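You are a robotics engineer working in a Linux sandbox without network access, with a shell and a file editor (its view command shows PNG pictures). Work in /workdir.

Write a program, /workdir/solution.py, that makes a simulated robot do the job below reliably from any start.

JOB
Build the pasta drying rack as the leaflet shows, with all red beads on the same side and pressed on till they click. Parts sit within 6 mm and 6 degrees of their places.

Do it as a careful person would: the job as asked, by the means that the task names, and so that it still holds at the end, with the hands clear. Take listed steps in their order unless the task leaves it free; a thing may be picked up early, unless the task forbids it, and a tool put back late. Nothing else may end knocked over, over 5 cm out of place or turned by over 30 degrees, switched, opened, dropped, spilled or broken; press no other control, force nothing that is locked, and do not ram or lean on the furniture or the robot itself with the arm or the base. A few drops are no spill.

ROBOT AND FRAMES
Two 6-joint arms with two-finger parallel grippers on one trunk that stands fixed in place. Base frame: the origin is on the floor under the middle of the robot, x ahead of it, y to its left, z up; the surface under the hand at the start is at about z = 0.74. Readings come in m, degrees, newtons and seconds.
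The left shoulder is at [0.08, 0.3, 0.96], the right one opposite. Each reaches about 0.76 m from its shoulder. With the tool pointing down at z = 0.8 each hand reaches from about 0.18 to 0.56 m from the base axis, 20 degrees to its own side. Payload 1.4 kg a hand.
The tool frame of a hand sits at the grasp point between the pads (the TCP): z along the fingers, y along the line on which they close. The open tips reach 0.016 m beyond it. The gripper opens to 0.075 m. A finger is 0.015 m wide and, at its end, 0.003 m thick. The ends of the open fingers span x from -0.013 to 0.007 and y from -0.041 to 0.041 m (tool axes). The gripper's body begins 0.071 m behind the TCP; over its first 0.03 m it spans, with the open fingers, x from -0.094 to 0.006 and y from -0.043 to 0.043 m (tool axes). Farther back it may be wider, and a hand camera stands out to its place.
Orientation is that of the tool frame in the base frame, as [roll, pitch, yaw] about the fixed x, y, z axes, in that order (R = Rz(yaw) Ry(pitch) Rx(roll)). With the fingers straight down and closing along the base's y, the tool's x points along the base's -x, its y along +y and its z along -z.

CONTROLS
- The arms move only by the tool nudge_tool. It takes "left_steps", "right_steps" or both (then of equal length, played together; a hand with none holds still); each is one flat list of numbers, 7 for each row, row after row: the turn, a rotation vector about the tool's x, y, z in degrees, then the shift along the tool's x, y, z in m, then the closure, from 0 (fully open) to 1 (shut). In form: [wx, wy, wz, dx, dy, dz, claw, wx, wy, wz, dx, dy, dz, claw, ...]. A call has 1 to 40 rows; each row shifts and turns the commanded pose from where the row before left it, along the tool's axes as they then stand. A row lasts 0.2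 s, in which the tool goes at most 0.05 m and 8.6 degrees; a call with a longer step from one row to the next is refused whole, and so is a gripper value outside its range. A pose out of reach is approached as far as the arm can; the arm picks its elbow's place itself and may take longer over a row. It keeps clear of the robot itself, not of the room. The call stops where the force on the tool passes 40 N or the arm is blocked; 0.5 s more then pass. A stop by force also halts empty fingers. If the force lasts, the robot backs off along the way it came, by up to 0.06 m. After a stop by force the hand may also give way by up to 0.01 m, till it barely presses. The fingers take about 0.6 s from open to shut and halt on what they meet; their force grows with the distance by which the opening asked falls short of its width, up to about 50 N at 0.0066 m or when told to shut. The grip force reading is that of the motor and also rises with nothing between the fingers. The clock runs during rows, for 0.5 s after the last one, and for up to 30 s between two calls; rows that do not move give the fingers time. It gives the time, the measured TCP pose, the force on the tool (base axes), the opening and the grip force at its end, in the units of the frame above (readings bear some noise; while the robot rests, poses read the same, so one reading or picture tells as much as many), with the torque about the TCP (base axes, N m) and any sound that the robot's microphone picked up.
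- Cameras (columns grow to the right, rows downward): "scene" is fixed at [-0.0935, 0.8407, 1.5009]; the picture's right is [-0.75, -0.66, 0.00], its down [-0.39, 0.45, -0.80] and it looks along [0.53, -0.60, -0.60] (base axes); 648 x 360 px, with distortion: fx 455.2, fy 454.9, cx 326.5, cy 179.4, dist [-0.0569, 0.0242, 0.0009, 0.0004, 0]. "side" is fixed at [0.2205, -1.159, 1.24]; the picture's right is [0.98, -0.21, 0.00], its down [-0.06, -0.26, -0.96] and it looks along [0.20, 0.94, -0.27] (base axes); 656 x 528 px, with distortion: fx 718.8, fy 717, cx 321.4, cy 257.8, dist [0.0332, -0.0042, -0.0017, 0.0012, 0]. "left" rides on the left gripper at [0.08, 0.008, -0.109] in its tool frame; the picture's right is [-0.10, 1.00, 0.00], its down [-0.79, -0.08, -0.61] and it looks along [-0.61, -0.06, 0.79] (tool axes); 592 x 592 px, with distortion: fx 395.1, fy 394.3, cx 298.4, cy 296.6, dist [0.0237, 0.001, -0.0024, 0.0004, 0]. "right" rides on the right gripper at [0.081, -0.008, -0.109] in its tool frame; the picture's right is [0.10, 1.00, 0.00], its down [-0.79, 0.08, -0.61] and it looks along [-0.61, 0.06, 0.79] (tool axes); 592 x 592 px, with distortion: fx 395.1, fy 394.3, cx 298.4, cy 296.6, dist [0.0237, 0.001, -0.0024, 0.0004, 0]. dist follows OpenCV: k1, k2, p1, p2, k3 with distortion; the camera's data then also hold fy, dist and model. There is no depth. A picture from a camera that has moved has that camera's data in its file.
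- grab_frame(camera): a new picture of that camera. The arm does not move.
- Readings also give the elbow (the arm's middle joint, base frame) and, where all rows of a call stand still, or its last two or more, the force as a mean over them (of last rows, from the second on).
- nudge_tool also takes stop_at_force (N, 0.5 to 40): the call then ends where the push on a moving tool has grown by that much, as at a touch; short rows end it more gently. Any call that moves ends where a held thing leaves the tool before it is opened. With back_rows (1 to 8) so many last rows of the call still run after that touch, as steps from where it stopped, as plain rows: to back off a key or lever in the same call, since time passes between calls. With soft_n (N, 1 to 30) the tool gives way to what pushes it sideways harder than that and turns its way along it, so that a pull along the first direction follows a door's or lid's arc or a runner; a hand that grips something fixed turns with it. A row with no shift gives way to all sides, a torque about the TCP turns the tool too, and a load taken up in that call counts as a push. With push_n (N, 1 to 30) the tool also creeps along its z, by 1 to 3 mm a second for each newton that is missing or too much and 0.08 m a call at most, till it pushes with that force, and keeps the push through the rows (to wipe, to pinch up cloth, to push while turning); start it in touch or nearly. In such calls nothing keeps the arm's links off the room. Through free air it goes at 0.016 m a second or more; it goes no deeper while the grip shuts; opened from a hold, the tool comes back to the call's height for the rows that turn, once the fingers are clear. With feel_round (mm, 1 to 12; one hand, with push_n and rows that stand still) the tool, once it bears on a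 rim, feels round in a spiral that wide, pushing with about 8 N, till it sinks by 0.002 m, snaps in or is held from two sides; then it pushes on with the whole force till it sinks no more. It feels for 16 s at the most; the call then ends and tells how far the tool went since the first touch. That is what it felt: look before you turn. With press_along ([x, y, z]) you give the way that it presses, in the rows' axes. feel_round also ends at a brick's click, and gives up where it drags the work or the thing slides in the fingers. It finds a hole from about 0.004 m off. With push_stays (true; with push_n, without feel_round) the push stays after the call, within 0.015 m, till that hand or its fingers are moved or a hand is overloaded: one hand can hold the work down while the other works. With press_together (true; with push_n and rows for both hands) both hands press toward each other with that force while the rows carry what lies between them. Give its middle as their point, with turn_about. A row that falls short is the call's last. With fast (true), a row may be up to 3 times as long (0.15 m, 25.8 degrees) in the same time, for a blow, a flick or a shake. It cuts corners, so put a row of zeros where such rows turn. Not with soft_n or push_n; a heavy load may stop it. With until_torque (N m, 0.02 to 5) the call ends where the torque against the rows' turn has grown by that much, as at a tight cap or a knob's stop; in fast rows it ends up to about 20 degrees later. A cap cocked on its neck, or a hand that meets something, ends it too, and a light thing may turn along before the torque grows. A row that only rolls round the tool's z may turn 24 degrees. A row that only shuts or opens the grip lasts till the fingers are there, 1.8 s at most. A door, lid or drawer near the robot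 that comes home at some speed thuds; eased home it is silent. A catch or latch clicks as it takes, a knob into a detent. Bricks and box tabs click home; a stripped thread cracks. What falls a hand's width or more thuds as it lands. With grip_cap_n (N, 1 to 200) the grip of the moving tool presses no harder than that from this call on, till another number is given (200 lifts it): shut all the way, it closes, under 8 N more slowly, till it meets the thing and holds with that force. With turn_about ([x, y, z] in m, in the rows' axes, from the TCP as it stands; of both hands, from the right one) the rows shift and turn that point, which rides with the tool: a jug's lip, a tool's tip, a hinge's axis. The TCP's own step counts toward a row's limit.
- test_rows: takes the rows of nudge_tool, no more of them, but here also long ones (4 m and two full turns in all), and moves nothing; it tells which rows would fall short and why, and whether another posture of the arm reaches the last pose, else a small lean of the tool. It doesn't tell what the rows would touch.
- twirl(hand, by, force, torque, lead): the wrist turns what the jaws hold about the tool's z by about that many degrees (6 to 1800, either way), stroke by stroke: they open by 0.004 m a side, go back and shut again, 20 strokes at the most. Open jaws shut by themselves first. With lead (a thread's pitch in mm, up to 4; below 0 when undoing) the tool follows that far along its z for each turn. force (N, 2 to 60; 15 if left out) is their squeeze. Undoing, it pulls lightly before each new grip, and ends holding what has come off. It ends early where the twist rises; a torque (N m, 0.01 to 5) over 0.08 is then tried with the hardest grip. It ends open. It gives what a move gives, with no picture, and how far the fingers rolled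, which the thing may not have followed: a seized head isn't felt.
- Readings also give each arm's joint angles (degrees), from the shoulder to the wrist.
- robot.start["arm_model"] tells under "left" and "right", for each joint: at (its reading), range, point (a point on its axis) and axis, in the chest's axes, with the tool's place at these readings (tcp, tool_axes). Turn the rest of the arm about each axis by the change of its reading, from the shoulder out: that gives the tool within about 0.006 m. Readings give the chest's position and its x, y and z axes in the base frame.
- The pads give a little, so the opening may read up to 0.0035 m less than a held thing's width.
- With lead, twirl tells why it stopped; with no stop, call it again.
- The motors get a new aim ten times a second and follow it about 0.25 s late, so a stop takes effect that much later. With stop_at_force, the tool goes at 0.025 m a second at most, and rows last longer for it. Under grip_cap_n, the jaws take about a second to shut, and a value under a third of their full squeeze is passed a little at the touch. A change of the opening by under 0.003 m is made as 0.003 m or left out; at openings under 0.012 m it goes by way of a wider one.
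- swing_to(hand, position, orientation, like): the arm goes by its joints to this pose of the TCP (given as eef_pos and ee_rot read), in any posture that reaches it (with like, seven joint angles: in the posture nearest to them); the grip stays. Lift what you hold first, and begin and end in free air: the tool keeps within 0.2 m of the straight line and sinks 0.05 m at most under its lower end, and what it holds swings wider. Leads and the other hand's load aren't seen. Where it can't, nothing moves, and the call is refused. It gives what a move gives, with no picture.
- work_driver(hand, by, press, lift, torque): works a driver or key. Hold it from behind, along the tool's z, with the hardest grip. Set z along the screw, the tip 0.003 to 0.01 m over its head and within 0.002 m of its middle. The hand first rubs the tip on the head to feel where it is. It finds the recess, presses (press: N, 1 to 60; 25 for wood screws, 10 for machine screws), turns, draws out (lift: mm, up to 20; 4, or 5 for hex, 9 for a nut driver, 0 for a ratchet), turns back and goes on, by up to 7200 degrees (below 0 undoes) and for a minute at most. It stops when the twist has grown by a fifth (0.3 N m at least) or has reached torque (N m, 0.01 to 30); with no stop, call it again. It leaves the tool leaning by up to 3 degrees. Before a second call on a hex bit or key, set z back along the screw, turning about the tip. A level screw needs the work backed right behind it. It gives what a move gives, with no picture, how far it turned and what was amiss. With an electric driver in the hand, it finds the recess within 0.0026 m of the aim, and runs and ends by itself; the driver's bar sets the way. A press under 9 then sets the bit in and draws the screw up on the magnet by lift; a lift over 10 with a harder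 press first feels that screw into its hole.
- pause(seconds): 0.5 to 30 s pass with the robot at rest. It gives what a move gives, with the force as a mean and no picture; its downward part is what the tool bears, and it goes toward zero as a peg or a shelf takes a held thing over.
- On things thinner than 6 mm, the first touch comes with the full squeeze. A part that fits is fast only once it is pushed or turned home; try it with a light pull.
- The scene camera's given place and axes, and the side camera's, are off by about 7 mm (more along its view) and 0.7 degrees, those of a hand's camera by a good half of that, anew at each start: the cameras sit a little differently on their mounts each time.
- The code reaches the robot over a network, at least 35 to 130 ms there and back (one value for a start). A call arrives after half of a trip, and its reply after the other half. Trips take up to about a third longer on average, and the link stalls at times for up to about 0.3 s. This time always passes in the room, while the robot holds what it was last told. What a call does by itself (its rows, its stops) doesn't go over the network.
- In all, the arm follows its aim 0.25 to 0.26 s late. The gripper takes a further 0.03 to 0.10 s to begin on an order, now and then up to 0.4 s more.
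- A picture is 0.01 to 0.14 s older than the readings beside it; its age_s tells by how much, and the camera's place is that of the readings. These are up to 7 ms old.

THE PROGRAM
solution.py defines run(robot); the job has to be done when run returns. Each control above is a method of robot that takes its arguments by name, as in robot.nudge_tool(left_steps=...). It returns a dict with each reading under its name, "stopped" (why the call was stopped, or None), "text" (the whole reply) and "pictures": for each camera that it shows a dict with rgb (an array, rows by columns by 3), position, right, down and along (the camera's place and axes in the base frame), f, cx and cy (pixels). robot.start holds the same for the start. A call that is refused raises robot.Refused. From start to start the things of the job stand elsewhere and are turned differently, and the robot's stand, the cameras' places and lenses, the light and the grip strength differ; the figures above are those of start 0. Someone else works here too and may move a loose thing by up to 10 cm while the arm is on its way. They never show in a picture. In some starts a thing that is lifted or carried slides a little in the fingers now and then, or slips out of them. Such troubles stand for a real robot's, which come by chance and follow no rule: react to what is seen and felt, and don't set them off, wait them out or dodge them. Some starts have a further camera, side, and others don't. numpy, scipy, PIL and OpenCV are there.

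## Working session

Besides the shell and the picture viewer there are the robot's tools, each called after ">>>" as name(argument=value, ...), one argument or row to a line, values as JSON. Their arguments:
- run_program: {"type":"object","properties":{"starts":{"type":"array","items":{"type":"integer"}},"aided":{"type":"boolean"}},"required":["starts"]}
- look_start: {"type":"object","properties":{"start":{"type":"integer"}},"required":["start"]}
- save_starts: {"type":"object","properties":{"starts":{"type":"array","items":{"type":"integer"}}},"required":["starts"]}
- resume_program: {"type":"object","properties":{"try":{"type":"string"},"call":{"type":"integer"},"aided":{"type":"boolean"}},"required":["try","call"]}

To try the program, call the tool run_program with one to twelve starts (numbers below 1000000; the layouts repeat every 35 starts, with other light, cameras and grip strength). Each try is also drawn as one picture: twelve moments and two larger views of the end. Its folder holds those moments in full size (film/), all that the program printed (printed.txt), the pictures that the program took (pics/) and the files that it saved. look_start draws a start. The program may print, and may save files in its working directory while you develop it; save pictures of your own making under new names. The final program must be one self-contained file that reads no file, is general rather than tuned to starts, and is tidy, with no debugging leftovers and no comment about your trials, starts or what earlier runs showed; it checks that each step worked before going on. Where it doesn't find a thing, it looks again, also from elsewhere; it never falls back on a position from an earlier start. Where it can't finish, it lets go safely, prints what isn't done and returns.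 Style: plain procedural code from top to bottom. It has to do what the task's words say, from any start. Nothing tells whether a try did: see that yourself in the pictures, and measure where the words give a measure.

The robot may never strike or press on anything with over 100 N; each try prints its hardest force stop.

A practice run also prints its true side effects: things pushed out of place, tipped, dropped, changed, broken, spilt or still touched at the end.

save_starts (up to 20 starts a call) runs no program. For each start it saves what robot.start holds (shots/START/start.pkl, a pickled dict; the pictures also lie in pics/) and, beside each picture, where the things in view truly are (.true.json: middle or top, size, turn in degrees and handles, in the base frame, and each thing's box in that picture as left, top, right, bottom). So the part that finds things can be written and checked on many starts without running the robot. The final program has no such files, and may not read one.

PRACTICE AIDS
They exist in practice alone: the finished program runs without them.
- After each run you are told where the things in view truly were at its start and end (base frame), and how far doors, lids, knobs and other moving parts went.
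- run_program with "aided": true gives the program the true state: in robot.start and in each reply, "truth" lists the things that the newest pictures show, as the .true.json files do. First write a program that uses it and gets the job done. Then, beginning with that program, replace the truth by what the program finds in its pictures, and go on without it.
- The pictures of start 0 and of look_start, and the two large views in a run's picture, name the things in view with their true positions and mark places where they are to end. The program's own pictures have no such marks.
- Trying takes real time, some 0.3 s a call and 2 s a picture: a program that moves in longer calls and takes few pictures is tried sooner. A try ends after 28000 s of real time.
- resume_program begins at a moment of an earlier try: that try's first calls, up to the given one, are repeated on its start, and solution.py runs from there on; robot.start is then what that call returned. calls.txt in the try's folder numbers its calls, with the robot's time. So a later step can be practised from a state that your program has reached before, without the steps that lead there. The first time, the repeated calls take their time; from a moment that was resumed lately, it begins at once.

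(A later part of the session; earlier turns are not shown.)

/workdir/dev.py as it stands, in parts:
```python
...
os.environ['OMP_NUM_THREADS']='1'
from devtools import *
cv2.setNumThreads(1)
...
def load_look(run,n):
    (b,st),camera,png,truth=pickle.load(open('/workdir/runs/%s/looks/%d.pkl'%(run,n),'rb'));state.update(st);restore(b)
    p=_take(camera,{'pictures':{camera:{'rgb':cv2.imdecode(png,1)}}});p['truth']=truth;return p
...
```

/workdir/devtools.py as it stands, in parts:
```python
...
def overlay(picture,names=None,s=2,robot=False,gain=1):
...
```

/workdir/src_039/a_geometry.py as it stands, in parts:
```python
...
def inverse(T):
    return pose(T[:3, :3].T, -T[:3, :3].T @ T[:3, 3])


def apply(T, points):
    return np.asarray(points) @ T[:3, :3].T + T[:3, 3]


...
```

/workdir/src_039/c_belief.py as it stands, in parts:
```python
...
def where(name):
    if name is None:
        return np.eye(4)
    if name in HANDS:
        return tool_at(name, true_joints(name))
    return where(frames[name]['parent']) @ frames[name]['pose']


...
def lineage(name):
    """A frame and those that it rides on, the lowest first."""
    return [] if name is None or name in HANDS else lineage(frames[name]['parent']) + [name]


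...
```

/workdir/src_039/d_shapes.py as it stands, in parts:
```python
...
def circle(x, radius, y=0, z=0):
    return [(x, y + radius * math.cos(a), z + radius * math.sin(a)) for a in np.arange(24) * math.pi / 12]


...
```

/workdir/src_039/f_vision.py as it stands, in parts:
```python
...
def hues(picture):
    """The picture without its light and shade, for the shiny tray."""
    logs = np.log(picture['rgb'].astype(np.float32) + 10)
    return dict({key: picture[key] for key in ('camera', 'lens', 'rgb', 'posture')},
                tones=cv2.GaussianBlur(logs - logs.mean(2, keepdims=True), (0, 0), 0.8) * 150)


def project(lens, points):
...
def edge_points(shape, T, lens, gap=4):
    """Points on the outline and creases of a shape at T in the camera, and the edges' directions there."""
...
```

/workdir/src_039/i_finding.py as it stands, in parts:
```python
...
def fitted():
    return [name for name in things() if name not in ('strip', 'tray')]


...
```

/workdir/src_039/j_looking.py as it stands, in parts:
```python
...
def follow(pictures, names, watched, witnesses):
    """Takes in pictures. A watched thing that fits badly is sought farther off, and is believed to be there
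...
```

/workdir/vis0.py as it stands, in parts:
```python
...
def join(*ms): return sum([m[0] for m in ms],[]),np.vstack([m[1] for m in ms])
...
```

```bash
cd /workdir && cat tmp/fm.py; ls runs/039_start1 | grep -v ck_ | head -20; grep -H -E "^[0-9]+ tray " runs/039_*/out.txt | cut -c1-110; cat sub.py build.sh; cat devtools.py | head -40
```

```text
import sys; sys.path.insert(0,'/workdir')
from dev import *
load_belief('runs/039_start43/ck_690.pkl')
for h in HANDS: arms[h]['errors']*=0;frames[h+' mount']['pose']=SHOULDER[h]
for n in ('stand','leaflet','cradle','holder','strip'): frames[n]['lost']=True
for n in BEADS: frames[n]['lost']=True
for i in range(6): frames[rod_in(i)]['pose']=inverse(where('foot'))@rod_place(i,HOME-4)
flip=heading(where('foot'))<0
F=hand_balls(.032)
def best(hand,opts,around):
    out=[]
    for poses in opts:
        f=[joints_for(hand,P) for P in poses];r=min(x[1] for x in f)
        if r>-10: out.append((r,poses,f))
    out.sort(key=lambda e:-e[0])
    for r,poses,f in out:
        if all((gaps(arm_balls(hand,q,F),around)/(0.002+0.06*length(arm_balls(hand,q,F)[:,:3]-P[:3,3]).clip(0,.2))).min()>.4 for (q,_),P in zip(f,poses)): return r
    return -99
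rows=[]
for x,y,hd in [(x,y,hd) for x in (.6,.63,.66) for y in (.03,) for hd in (70,76,82,88,94)]+[(x,y,hd) for x,y in ((.52,-.22),(.5,-.18),(.55,-.15),(.6,.1),(.6,-.05)) for hd in (45,55,65,75,85,95)]:
    frames['foot']['pose']=on_table(x,y,hd-180*flip);T=rod_place(0);around=obstacles('right',(),False)
    R=best('right',[[T@shift(-.004,0,0)@g,T@g@BACK] for pitch in range(40,91,5) for spin in range(-150,31,10) for g in [rot_x(spin)@shift(-.009,0,.002)@rot_y(180-pitch)]],around)
    G=[shift((3-16*s)*MM,0,(16*c+7*s-6.3)*MM)@rot_y(180-p) for p in (30,35,40,45) for s,c in [(math.sin(p*DEG),math.cos(p*DEG))]]
    L=best('left',[[bead_place(rod_in(0),d)@rot_x(spin)@g for d in (4,-40)] for spin in range(-30,151,10) for g in G],around)
    S=on_table(x,y,hd);w=lambda a,b,h:length(apply(S,[a,b,0])[:2]-SHOULDER[h][:2,3])*1000
    print(x,y,hd,'R %.0f L %.0f'%(R,L),' wr %.0f %.0f  wl %.0f %.0f'%(w(-.23,.03,'right'),w(-.2,.0,'right'),w(.23,.03,'left'),w(.2,0,'left')))
calls.txt
film
film.png
looks
out.txt
pics
printed.txt
rows.pkl
solution.py
runs/039_start0/out.txt:171 tray [ 1.3  2.2 -0.6  0.   0.1  0.1]
runs/039_start0/out.txt:909 tray [-2.3  0.7 -0.6  0.   0.1 -0.2]
runs/039_start1/out.txt:205 tray [ 1.4  2.4 -0.4  0.3 -0.   0. ]
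runs/039_start1/out.txt:954 tray [ 3.7  3.7 -0.2  0.2 -0.1  0.3]
runs/039_start1/out.txt:955 tray [ 3.8  3.4 -0.2  0.2 -0.1  0.3]
runs/039_start1/out.txt:956 tray [ 3.9  3.  -0.2  0.2 -0.1  0.4]
runs/039_start12/out.txt:179 tray [ 0.7 -1.1 -0.6 -0.1  0.1  0. ]
runs/039_start12/out.txt:888 tray [ 1.7 -0.2 -0.6 -0.1  0.   0.2]
runs/039_start43/out.txt:194 tray [ 1.1  0.4 -0.4  0.2  0.1 -0.1]
runs/039_start49/out.txt:161 tray [-1.1  0.8 -0.6  0.3  0.  -0.2]
runs/039_start5/out.txt:180 tray [ 2.7 -0.2 -0.1  0.   0.1  0.4]
runs/039_start54/out.txt:160 tray [ 4.5 -1.4 -0.6 -0.3 -0.1  0.1]
runs/039_start54/out.txt:198 tray [ 0.1  0.9 -0.3  0.2 -0.  -0.2]
runs/039_start6/out.txt:159 tray [ 2.8 -0.9 -0.5  0.1  0.1  0.2]
runs/039_start63/out.txt:196 tray [-0.2 -1.8 -0.4 -0.1  0.1 -0.5]
runs/039_start66/out.txt:175 tray [ 1.6  2.2 -0.3  0.2 -0.   0.2]
runs/039_start7/out.txt:171 tray [-0.2 -2.3 -0.5 -0.2  0.2  0.2]
runs/039_start7/out.txt:959 tray [-1.  -4.  -0.4 -0.1  0.2 -0.2]
def sub(f,*pairs):
    if isinstance(pairs[0],str): pairs=[pairs]
    f='/workdir/'+f;s=open(f).read()
    for a,b in pairs:
        assert a in s,(f,a)
        s=s.replace(a,b)
    open(f,'w').write(s)
def between(f,a,b,new):
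    f='/workdir/'+f;s=open(f).read();i=s.index(a);j=s.index(b,i+1) if b else len(s);open(f,'w').write(s[:i]+new+s[j:])
#!/bin/bash
cd /workdir; cat src/[a-z]_*.py | sed -e :a -e '/^\n*$/{$d;N;ba' -e '}' > core.py
import core,cv2,numpy as np,pickle
from core import *
np.set_printoptions(precision=2,suppress=True,linewidth=200)
def overlay(picture,names=None,s=2,robot=False,gain=1):
    im=cv2.resize(picture['rgb'][:,:,::-1],None,fx=s,fy=s,interpolation=cv2.INTER_CUBIC)
    if gain!=1: im=(255*(im/255.)**(1/gain)).astype(np.uint8)
    names=things() if names is None else names
    C=inverse(where(picture['camera']));rb,balls=robot_screens()
    poses={n:C@where(n) for n in names}
    E=visible_edges(picture,poses,rb+screens_of(n for n in things() if n not in names),balls) if names else {}
    def dots(uv,col):
        for u in uv: cv2.circle(im,(int((u[0]+.5)*s*16-8),int((u[1]+.5)*s*16-8)),9,col,-1,cv2.LINE_AA,4)
    for n in E: dots(project(picture['lens'],apply(poses[n],E[n][0])),(0,255,0))
    if robot:
        for T,part in rb:
            X=apply(C@T,edge_points([part],C@T,picture['lens'])[0]);dots(project(picture['lens'],X[X[:,2]>.01]),(255,255,0))
    return im
def sheet(ims,cols,out='tmp/m.png',scale=1):
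    from mont import mont
    mont(ims,cols,out,True,scale)
def put_truth(truth,sig=1):
    n={}
    for t in truth:
        k=t['name'];i=n[k]=n.get(k,-1)+1;x,y,z=t['centre'];d=spread([2*sig,2*sig,.5],[.2,.2,sig])
        if 'foot' in k: put('foot',None,on_table(x,y,t['yaw']),d,FOOT)
        if 'tray' in k: put('tray',None,on_table(x,y,t['yaw']),d,TRAY)
        if 'upright' in k: put('upright %d'%i,None,on_table(x,y,t['yaw'],.012),spread([2*sig,2*sig,.5],2),UPRIGHT)
        if 'rod' in k: put('rod %d'%i,None,on_table(x,y,t['yaw']+90,.023)@shift(-.12,0,0),d,ROD)
        if 'bead' in k: put('bead %d'%i,None,on_table(x,y,(t['yaw']+90)%180-180,.017),d,BEAD)
def load_start(s):
    import json,glob
    class R: start=pickle.load(open(f'/workdir/shots/{s}/start.pkl','rb'))
    begin(R);return R.start,json.load(open(glob.glob(f'/workdir/shots/{s}/pics/*scene.true.json')[0]))['things']

SURVEYS={7:'016',10:'016',0:'017',1:'017',4:'017',13:'017',15:'017',19:'017',27:'017',30:'017',44:'017',53:'017'}
def load_survey(s):
    S,P,E=pickle.load(open(f'/workdir/runs/{SURVEYS[s]}_start{s}/log.pkl','rb'))
    class R: start=S
    begin(R)
    for p in P: p['tones']=np.sqrt(p['rgb'].astype(np.float32)+10)*10
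```

```bash
cd /workdir && cat > tmp/tt.py <<'E'
import sys,glob,pickle,re,numpy as np
for run in sys.argv[1:]:
    steps=[(int(l.split()[0]),int(l.split()[2])) for l in open(f'runs/{run}/out.txt') if ' STEP ' in l]
    fs=sorted(int(f.split('/')[-1][:-4]) for f in glob.glob(f'runs/{run}/looks/*.pkl'))
    out=[]
    for n,i in steps+[(fs[-1],'e')]:
        if i!='e' and i<5: continue
        for m in [f for f in fs if f<=n][::-1][:8]:
            t=pickle.load(open(f'runs/{run}/looks/{m}.pkl','rb'))[3]
            F=[x for x in t if 'foot' in x['name']];T=[x for x in t if 'tray' in x['name']]
            if F and T:
                d=(np.array(T[0]['centre'])-F[0]['centre'])*1000;out.append('%s:%.0f,%.0f'%(i,d[0],d[1]));break
    print(run,' '.join(out))
print(T[0],F[0])
E
python tmp/tt.py 039_start{0,1,7,12,5,6,49,54,66} 2>&1 | cut -c1-700; grep -E "^[0-9]+ +(40|10|2|-2) \[|tilt|^[0-9]+ tray " runs/039_start{1,5,54,6,0}/out.txt | cut -c10-100
```

```text
039_start0 5:1,3 6:2,2 7:2,2 8:2,2 9:2,2 10:2,2 11:2,2 12:2,2 13:2,2 14:2,2 15:2,2 16:2,2 17:2,2 18:2,2 19:2,2 e:2,2
039_start1 5:-3,4 6:-3,4 7:-3,4 8:-3,4 9:-3,4 10:-3,4 11:-3,4 12:-3,4 13:-3,4 14:-3,4 15:-3,4 16:-3,4 17:-3,4 18:-3,4 19:-3,4 e:-3,4
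039_start7 5:-2,1 6:-2,1 7:-2,1 8:-2,1 9:-2,1 10:-2,1 11:-2,1 12:-2,1 13:-2,1 14:-2,1 15:-2,1 16:-2,1 17:-2,1 18:-2,1 19:-2,1 e:-2,1
039_start12 5:1,2 6:1,2 7:1,2 8:1,2 9:1,2 10:1,2 11:1,2 12:1,2 13:1,2 14:1,2 15:1,2 16:1,2 17:1,2 18:1,2 19:1,2 e:1,2
039_start5 5:-1,2 6:-1,2 7:-1,2 8:-1,2 9:-1,2 10:-1,2 11:-1,2 12:-1,2 e:-1,2
039_start6 5:1,4 6:1,4 7:1,4 8:1,5 9:1,5 e:1,5
039_start49 5:-1,0 6:-1,0 7:0,-1 8:0,-1 9:0,-1 10:0,-1 11:0,-1 12:0,-1 e:0,-1
039_start54 5:0,2 6:0,2 7:0,2 8:0,2 9:0,2 10:0,2 11:0,2 12:0,2 13:0,2 e:0,2
039_start66 5:-2,2 6:-2,3 7:-3,3 8:-2,3 9:-2,3 10:-2,3 11:-2,3 12:-2,3 13:-2,3 14:-2,3 15:-2,3 e:-2,3
{'name': 'flour tray', 'centre': [0.635, -0.015, 0.767], 'size': [0.156, 0.11, 0.018], 'yaw': -91.0, 'tilt': 0, 'foot_top_z': [0.758, 0.776]} {'name': 'pasta rack foot', 'centre': [0.637, -0.018, 0.766], 'size': [0.27, 0.15, 0.052], 'yaw': -92.0, 'tilt': 0, 'foot_top_z': [0.74, 0.792]}
start1/out.txt:149 tilt 0
start1/out.txt:160 tilt 0
start1/out.txt:170   40 [-1.   3.6 40.8  0.8 -0.2  0.2]
start1/out.txt:184   10 [-0.5 -0.3 39.1  0.1 -0.3  0.1]
start1/out.txt:190   2 [ 0.8 -1.2 10.3 -0.1 -0.4  0.1]
start1/out.txt:198   -2 [-1.  -1.   2.5 -0.1  0.1 -0.1]
start1/out.txt:205 tray [ 1.4  2.4 -0.4  0.3 -0.   0. ]
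start1/out.txt:954 tray [ 3.7  3.7 -0.2  0.2 -0.1  0.3]
start1/out.txt:955 tray [ 3.8  3.4 -0.2  0.2 -0.1  0.3]
start1/out.txt:956 tray [ 3.9  3.  -0.2  0.2 -0.1  0.4]
start5/out.txt:144 tilt 0
start5/out.txt:156 tilt 8
start5/out.txt:161   40 [ 1.2  0.4 40.7  1.2 -0.3  0.1]
start5/out.txt:166   10 [ 0.7 -4.8 39.2  0.2 -0.1  0.2]
start5/out.txt:169   2 [ 0.3 -1.7  8.9  0.  -0.1 -0.3]
start5/out.txt:173   -2 [ 0.5  0.6  0.5  0.1 -0.  -0.2]
start5/out.txt:180 tray [ 2.7 -0.2 -0.1  0.   0.1  0.4]
start54/out.txt:117 tilt 0
start54/out.txt:129 tilt 8
start54/out.txt:142   40 [-3.3 -1.1 38.6 -1.4  1.6  0.1]
start54/out.txt:145   10 [-0.1  5.6 38.6  0.   0.   0. ]
start54/out.txt:148   2 [-0.5  0.9  8.5  0.  -0.   0.1]
start54/out.txt:153   -2 [-0.2  0.1  1.4 -0.   0.  -0. ]
start54/out.txt:160 tray [ 4.5 -1.4 -0.6 -0.3 -0.1  0.1]
start54/out.txt:160 tilt 8
start54/out.txt:174 tilt 8
start54/out.txt:178   40 [-0.  -0.1 41.1 -1.   0.2 -0. ]
start54/out.txt:187   10 [-0.2  5.6 39.  -0.1  0.4  0.1]
start54/out.txt:189   2 [ 1.3  0.4  8.7 -0.1 -0.1 -0.1]
start54/out.txt:193   -2 [-0.4 -0.1 -0.  -0.1  0.3 -0.1]
start54/out.txt:198 tray [ 0.1  0.9 -0.3  0.2 -0.  -0.2]
start6/out.txt:121 tilt 0
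start6/out.txt:131 tilt 0
start6/out.txt:141   40 [ 0.2  2.5 43.2  0.7 -0.4 -0. ]
start6/out.txt:147   10 [ 0.3  0.9 39.3  0.4  0.4 -0.1]
start6/out.txt:149   2 [ 1.3 -0.5  9.2  0.1  0.   0.2]
start6/out.txt:152   -2 [ 2.   0.3  2.7 -0.3  0.4 -0.3]
start6/out.txt:159 tray [ 2.8 -0.9 -0.5  0.1  0.1  0.2]
start0/out.txt:136 tilt 8
start0/out.txt:146 tilt 0
start0/out.txt:154   40 [ 1.2 -3.8 41.4 -1.1  0.3 -0.3]
start0/out.txt:159   10 [ 0.1 -1.1 39.8 -0.5  0.4  0.2]
start0/out.txt:162   2 [-1.1 -1.4  8.8 -0.4  0.1 -0.1]
start0/out.txt:164   -2 [-0.6  1.1  2.   0.1 -0.1  0.2]
start0/out.txt:171 tray [ 1.3  2.2 -0.6  0.   0.1  0.1]
start0/out.txt:909 tray [-2.3  0.7 -0.6  0.   0.1 -0.2]
```

```bash
cd /workdir && cat > tmp/tt2.py <<'E'
import sys;sys.path.insert(0,'/workdir')
from dev import *
import glob
for run in sys.argv[1:]:
    steps={int(l.split()[2]):int(l.split()[0]) for l in open(f'runs/{run}/out.txt') if ' STEP ' in l}
    fs=sorted(int(f.split('/')[-1][:-4]) for f in glob.glob(f'runs/{run}/looks/*.pkl'))
    out=[]
    for m in [f for f in fs if steps[4]<f<=steps[5]][-6:]:
        p=load_look(run,m);t=p['truth']
        F=[x for x in t if 'foot' in x['name']];T=[x for x in t if 'tray' in x['name']]
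        follow([p],[n for n in fitted() if lineage(n)[0]=='foot'],['foot'],lambda:[]);follow([hues(p)],['tray'],['tray'],lambda:[])
        if F and T:
            d=(np.array(T[0]['centre'])-F[0]['centre'])*1000;b=(apply(where('tray'),[0,0,.009])-where('foot')[:3,3])*1000
            out.append('%d%s t(%.0f,%.0f) e(%.1f,%.1f)'%(m,p['camera'][0],d[0],d[1],b[0]-d[0],b[1]-d[1]))
    print(run[4:],' '.join(out))
E
sed -i 's/^from devtools import \*/from devtools import */' dev.py; python tmp/tt2.py 039_start{0,1,7,12,5,6,49,54,66,43,63} 2>&1 | cut -c1-300
```

```text
  wide tray 1 0.57 0.79 0.0 0.0
start0 154l t(-4,3) e(0.2,-3.8) 159l t(-2,5) e(1.0,-5.0) 162l t(-2,4) e(0.9,-2.8) 164l t(1,3) e(0.2,-2.5) 168l t(1,3) e(0.9,-4.7) 171r t(1,3) e(1.9,0.0)
start1 170l t(-5,4) e(1.5,-4.4) 184l t(-1,4) e(1.3,-4.6) 190l t(0,4) e(1.3,-3.5) 198l t(-2,4) e(2.8,-5.1) 202l t(-3,4) e(0.9,-4.2) 205r t(-3,4) e(0.9,-2.2)
start7 152l t(-6,0) e(1.0,-0.9) 156l t(-3,1) e(1.0,-1.1) 159l t(-4,2) e(1.4,-1.1) 164l t(-3,1) e(0.7,-1.2) 168l t(-2,1) e(0.2,-2.2) 171r t(-2,1) e(-0.3,-0.6)
start12 165l t(-3,5) e(1.6,-3.9) 167l t(-2,4) e(0.8,-3.7) 170l t(-2,4) e(1.0,-1.9) 172l t(0,2) e(1.1,-1.9) 176l t(1,2) e(-0.0,-3.5) 179r t(1,2) e(0.2,-1.5)
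start5 161l t(-10,4) e(2.3,-3.0) 166l t(-4,3) e(1.5,-2.4) 169l t(-3,2) e(1.6,-1.7) 173l t(-4,2) e(1.6,-1.5) 177l t(-1,2) e(1.3,0.3) 180r t(-1,2) e(1.1,0.7)
start6 141l t(-3,4) e(0.7,-3.5) 147l t(-2,4) e(1.2,-3.5) 149l t(0,5) e(0.7,-3.8) 152l t(-1,4) e(1.0,-1.9) 156l t(1,4) e(0.1,-3.4) 159r t(1,4) e(0.4,-1.4)
start49 143l t(-8,3) e(1.0,-3.5) 146l t(-4,4) e(1.3,-3.5) 149l t(-3,4) e(0.3,-3.1) 154l t(-3,3) e(0.5,-1.7) 158l t(-1,0) e(0.3,-2.3) 161r t(-1,0) e(0.2,-1.0)
start54 178l t(-9,6) e(1.7,-4.5) 187l t(-3,5) e(1.4,-4.5) 189l t(-4,3) e(1.2,-3.7) 193l t(-2,5) e(0.3,-4.3) 197l t(0,2) e(0.6,-3.8) 198r t(0,2) e(0.8,-2.2)
start66 163s t(-7,2) e(1.9,-1.8) 164r t(-7,2) e(1.9,-1.9) 165s t(-7,2) e(1.8,-1.7) 168l t(-6,3) e(1.2,-1.0) 172l t(-2,2) e(0.5,-2.4) 175r t(-2,2) e(-0.1,-0.3)
  wide tray 1 0.58 0.76 0.0 0.0
start43 184s t(-6,2) e(1.5,-1.5) 188l t(-1,2) e(1.5,-3.6) 191r t(-1,2) e(-1.0,0.4) 192s t(-1,2) e(0.5,-0.9) 193l t(-1,2) e(0.7,-0.8) 194s t(-1,2) e(0.6,-0.9)
  wide tray 1 0.47 0.79 0.0 0.0
start63 189r t(-1,1) e(1.3,-1.2) 190s t(-1,1) e(-1.6,-1.4) 193r t(-1,1) e(-0.8,-0.9) 194s t(-1,1) e(1.5,-1.1) 195l t(-1,1) e(1.7,-1.2) 196s t(-1,1) e(1.5,-1.2)
```

```bash
cd /workdir && cat > tmp/tt3.py <<'E'
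import sys;sys.path.insert(0,'/workdir')
from dev import *
ims=[]
for a in sys.argv[1:]:
    run,m=a.split(':');p=load_look('039_start'+run,int(m));t=p['truth']
    F=[x for x in t if 'foot' in x['name']][0];T=[x for x in t if 'tray' in x['name']][0]
    follow([p],[n for n in fitted() if lineage(n)[0]=='foot'],['foot'],lambda:[]);follow([hues(p)],['tray'],['tray'],lambda:[])
    im=overlay(p,['foot','tray'],2)
    d=np.array(T['centre'])-F['centre'];W=where('tray');W[:2,3]=where('foot')[:2,3]+d[:2]
    X=apply(inverse(where(p['camera']))@W,edge_points(TRAY,inverse(where(p['camera']))@W,p['lens'],8)[0])
    uv=project(p['lens'],X)
    for u in uv: cv2.circle(im,(int(u[0]*2+1),int(u[1]*2+1)),1,(0,0,255),-1)
    c=uv.clip(0,592).mean(0)*2;x,y=(int(np.clip(v-400,0,1184-800)) for v in c);ims.append(im[y:y+800,x:x+800])
cv2.imwrite('tmp/m.png',np.hstack(ims))
E
python tmp/tt3.py 1:202 1:205
```

```text
(no output)
```

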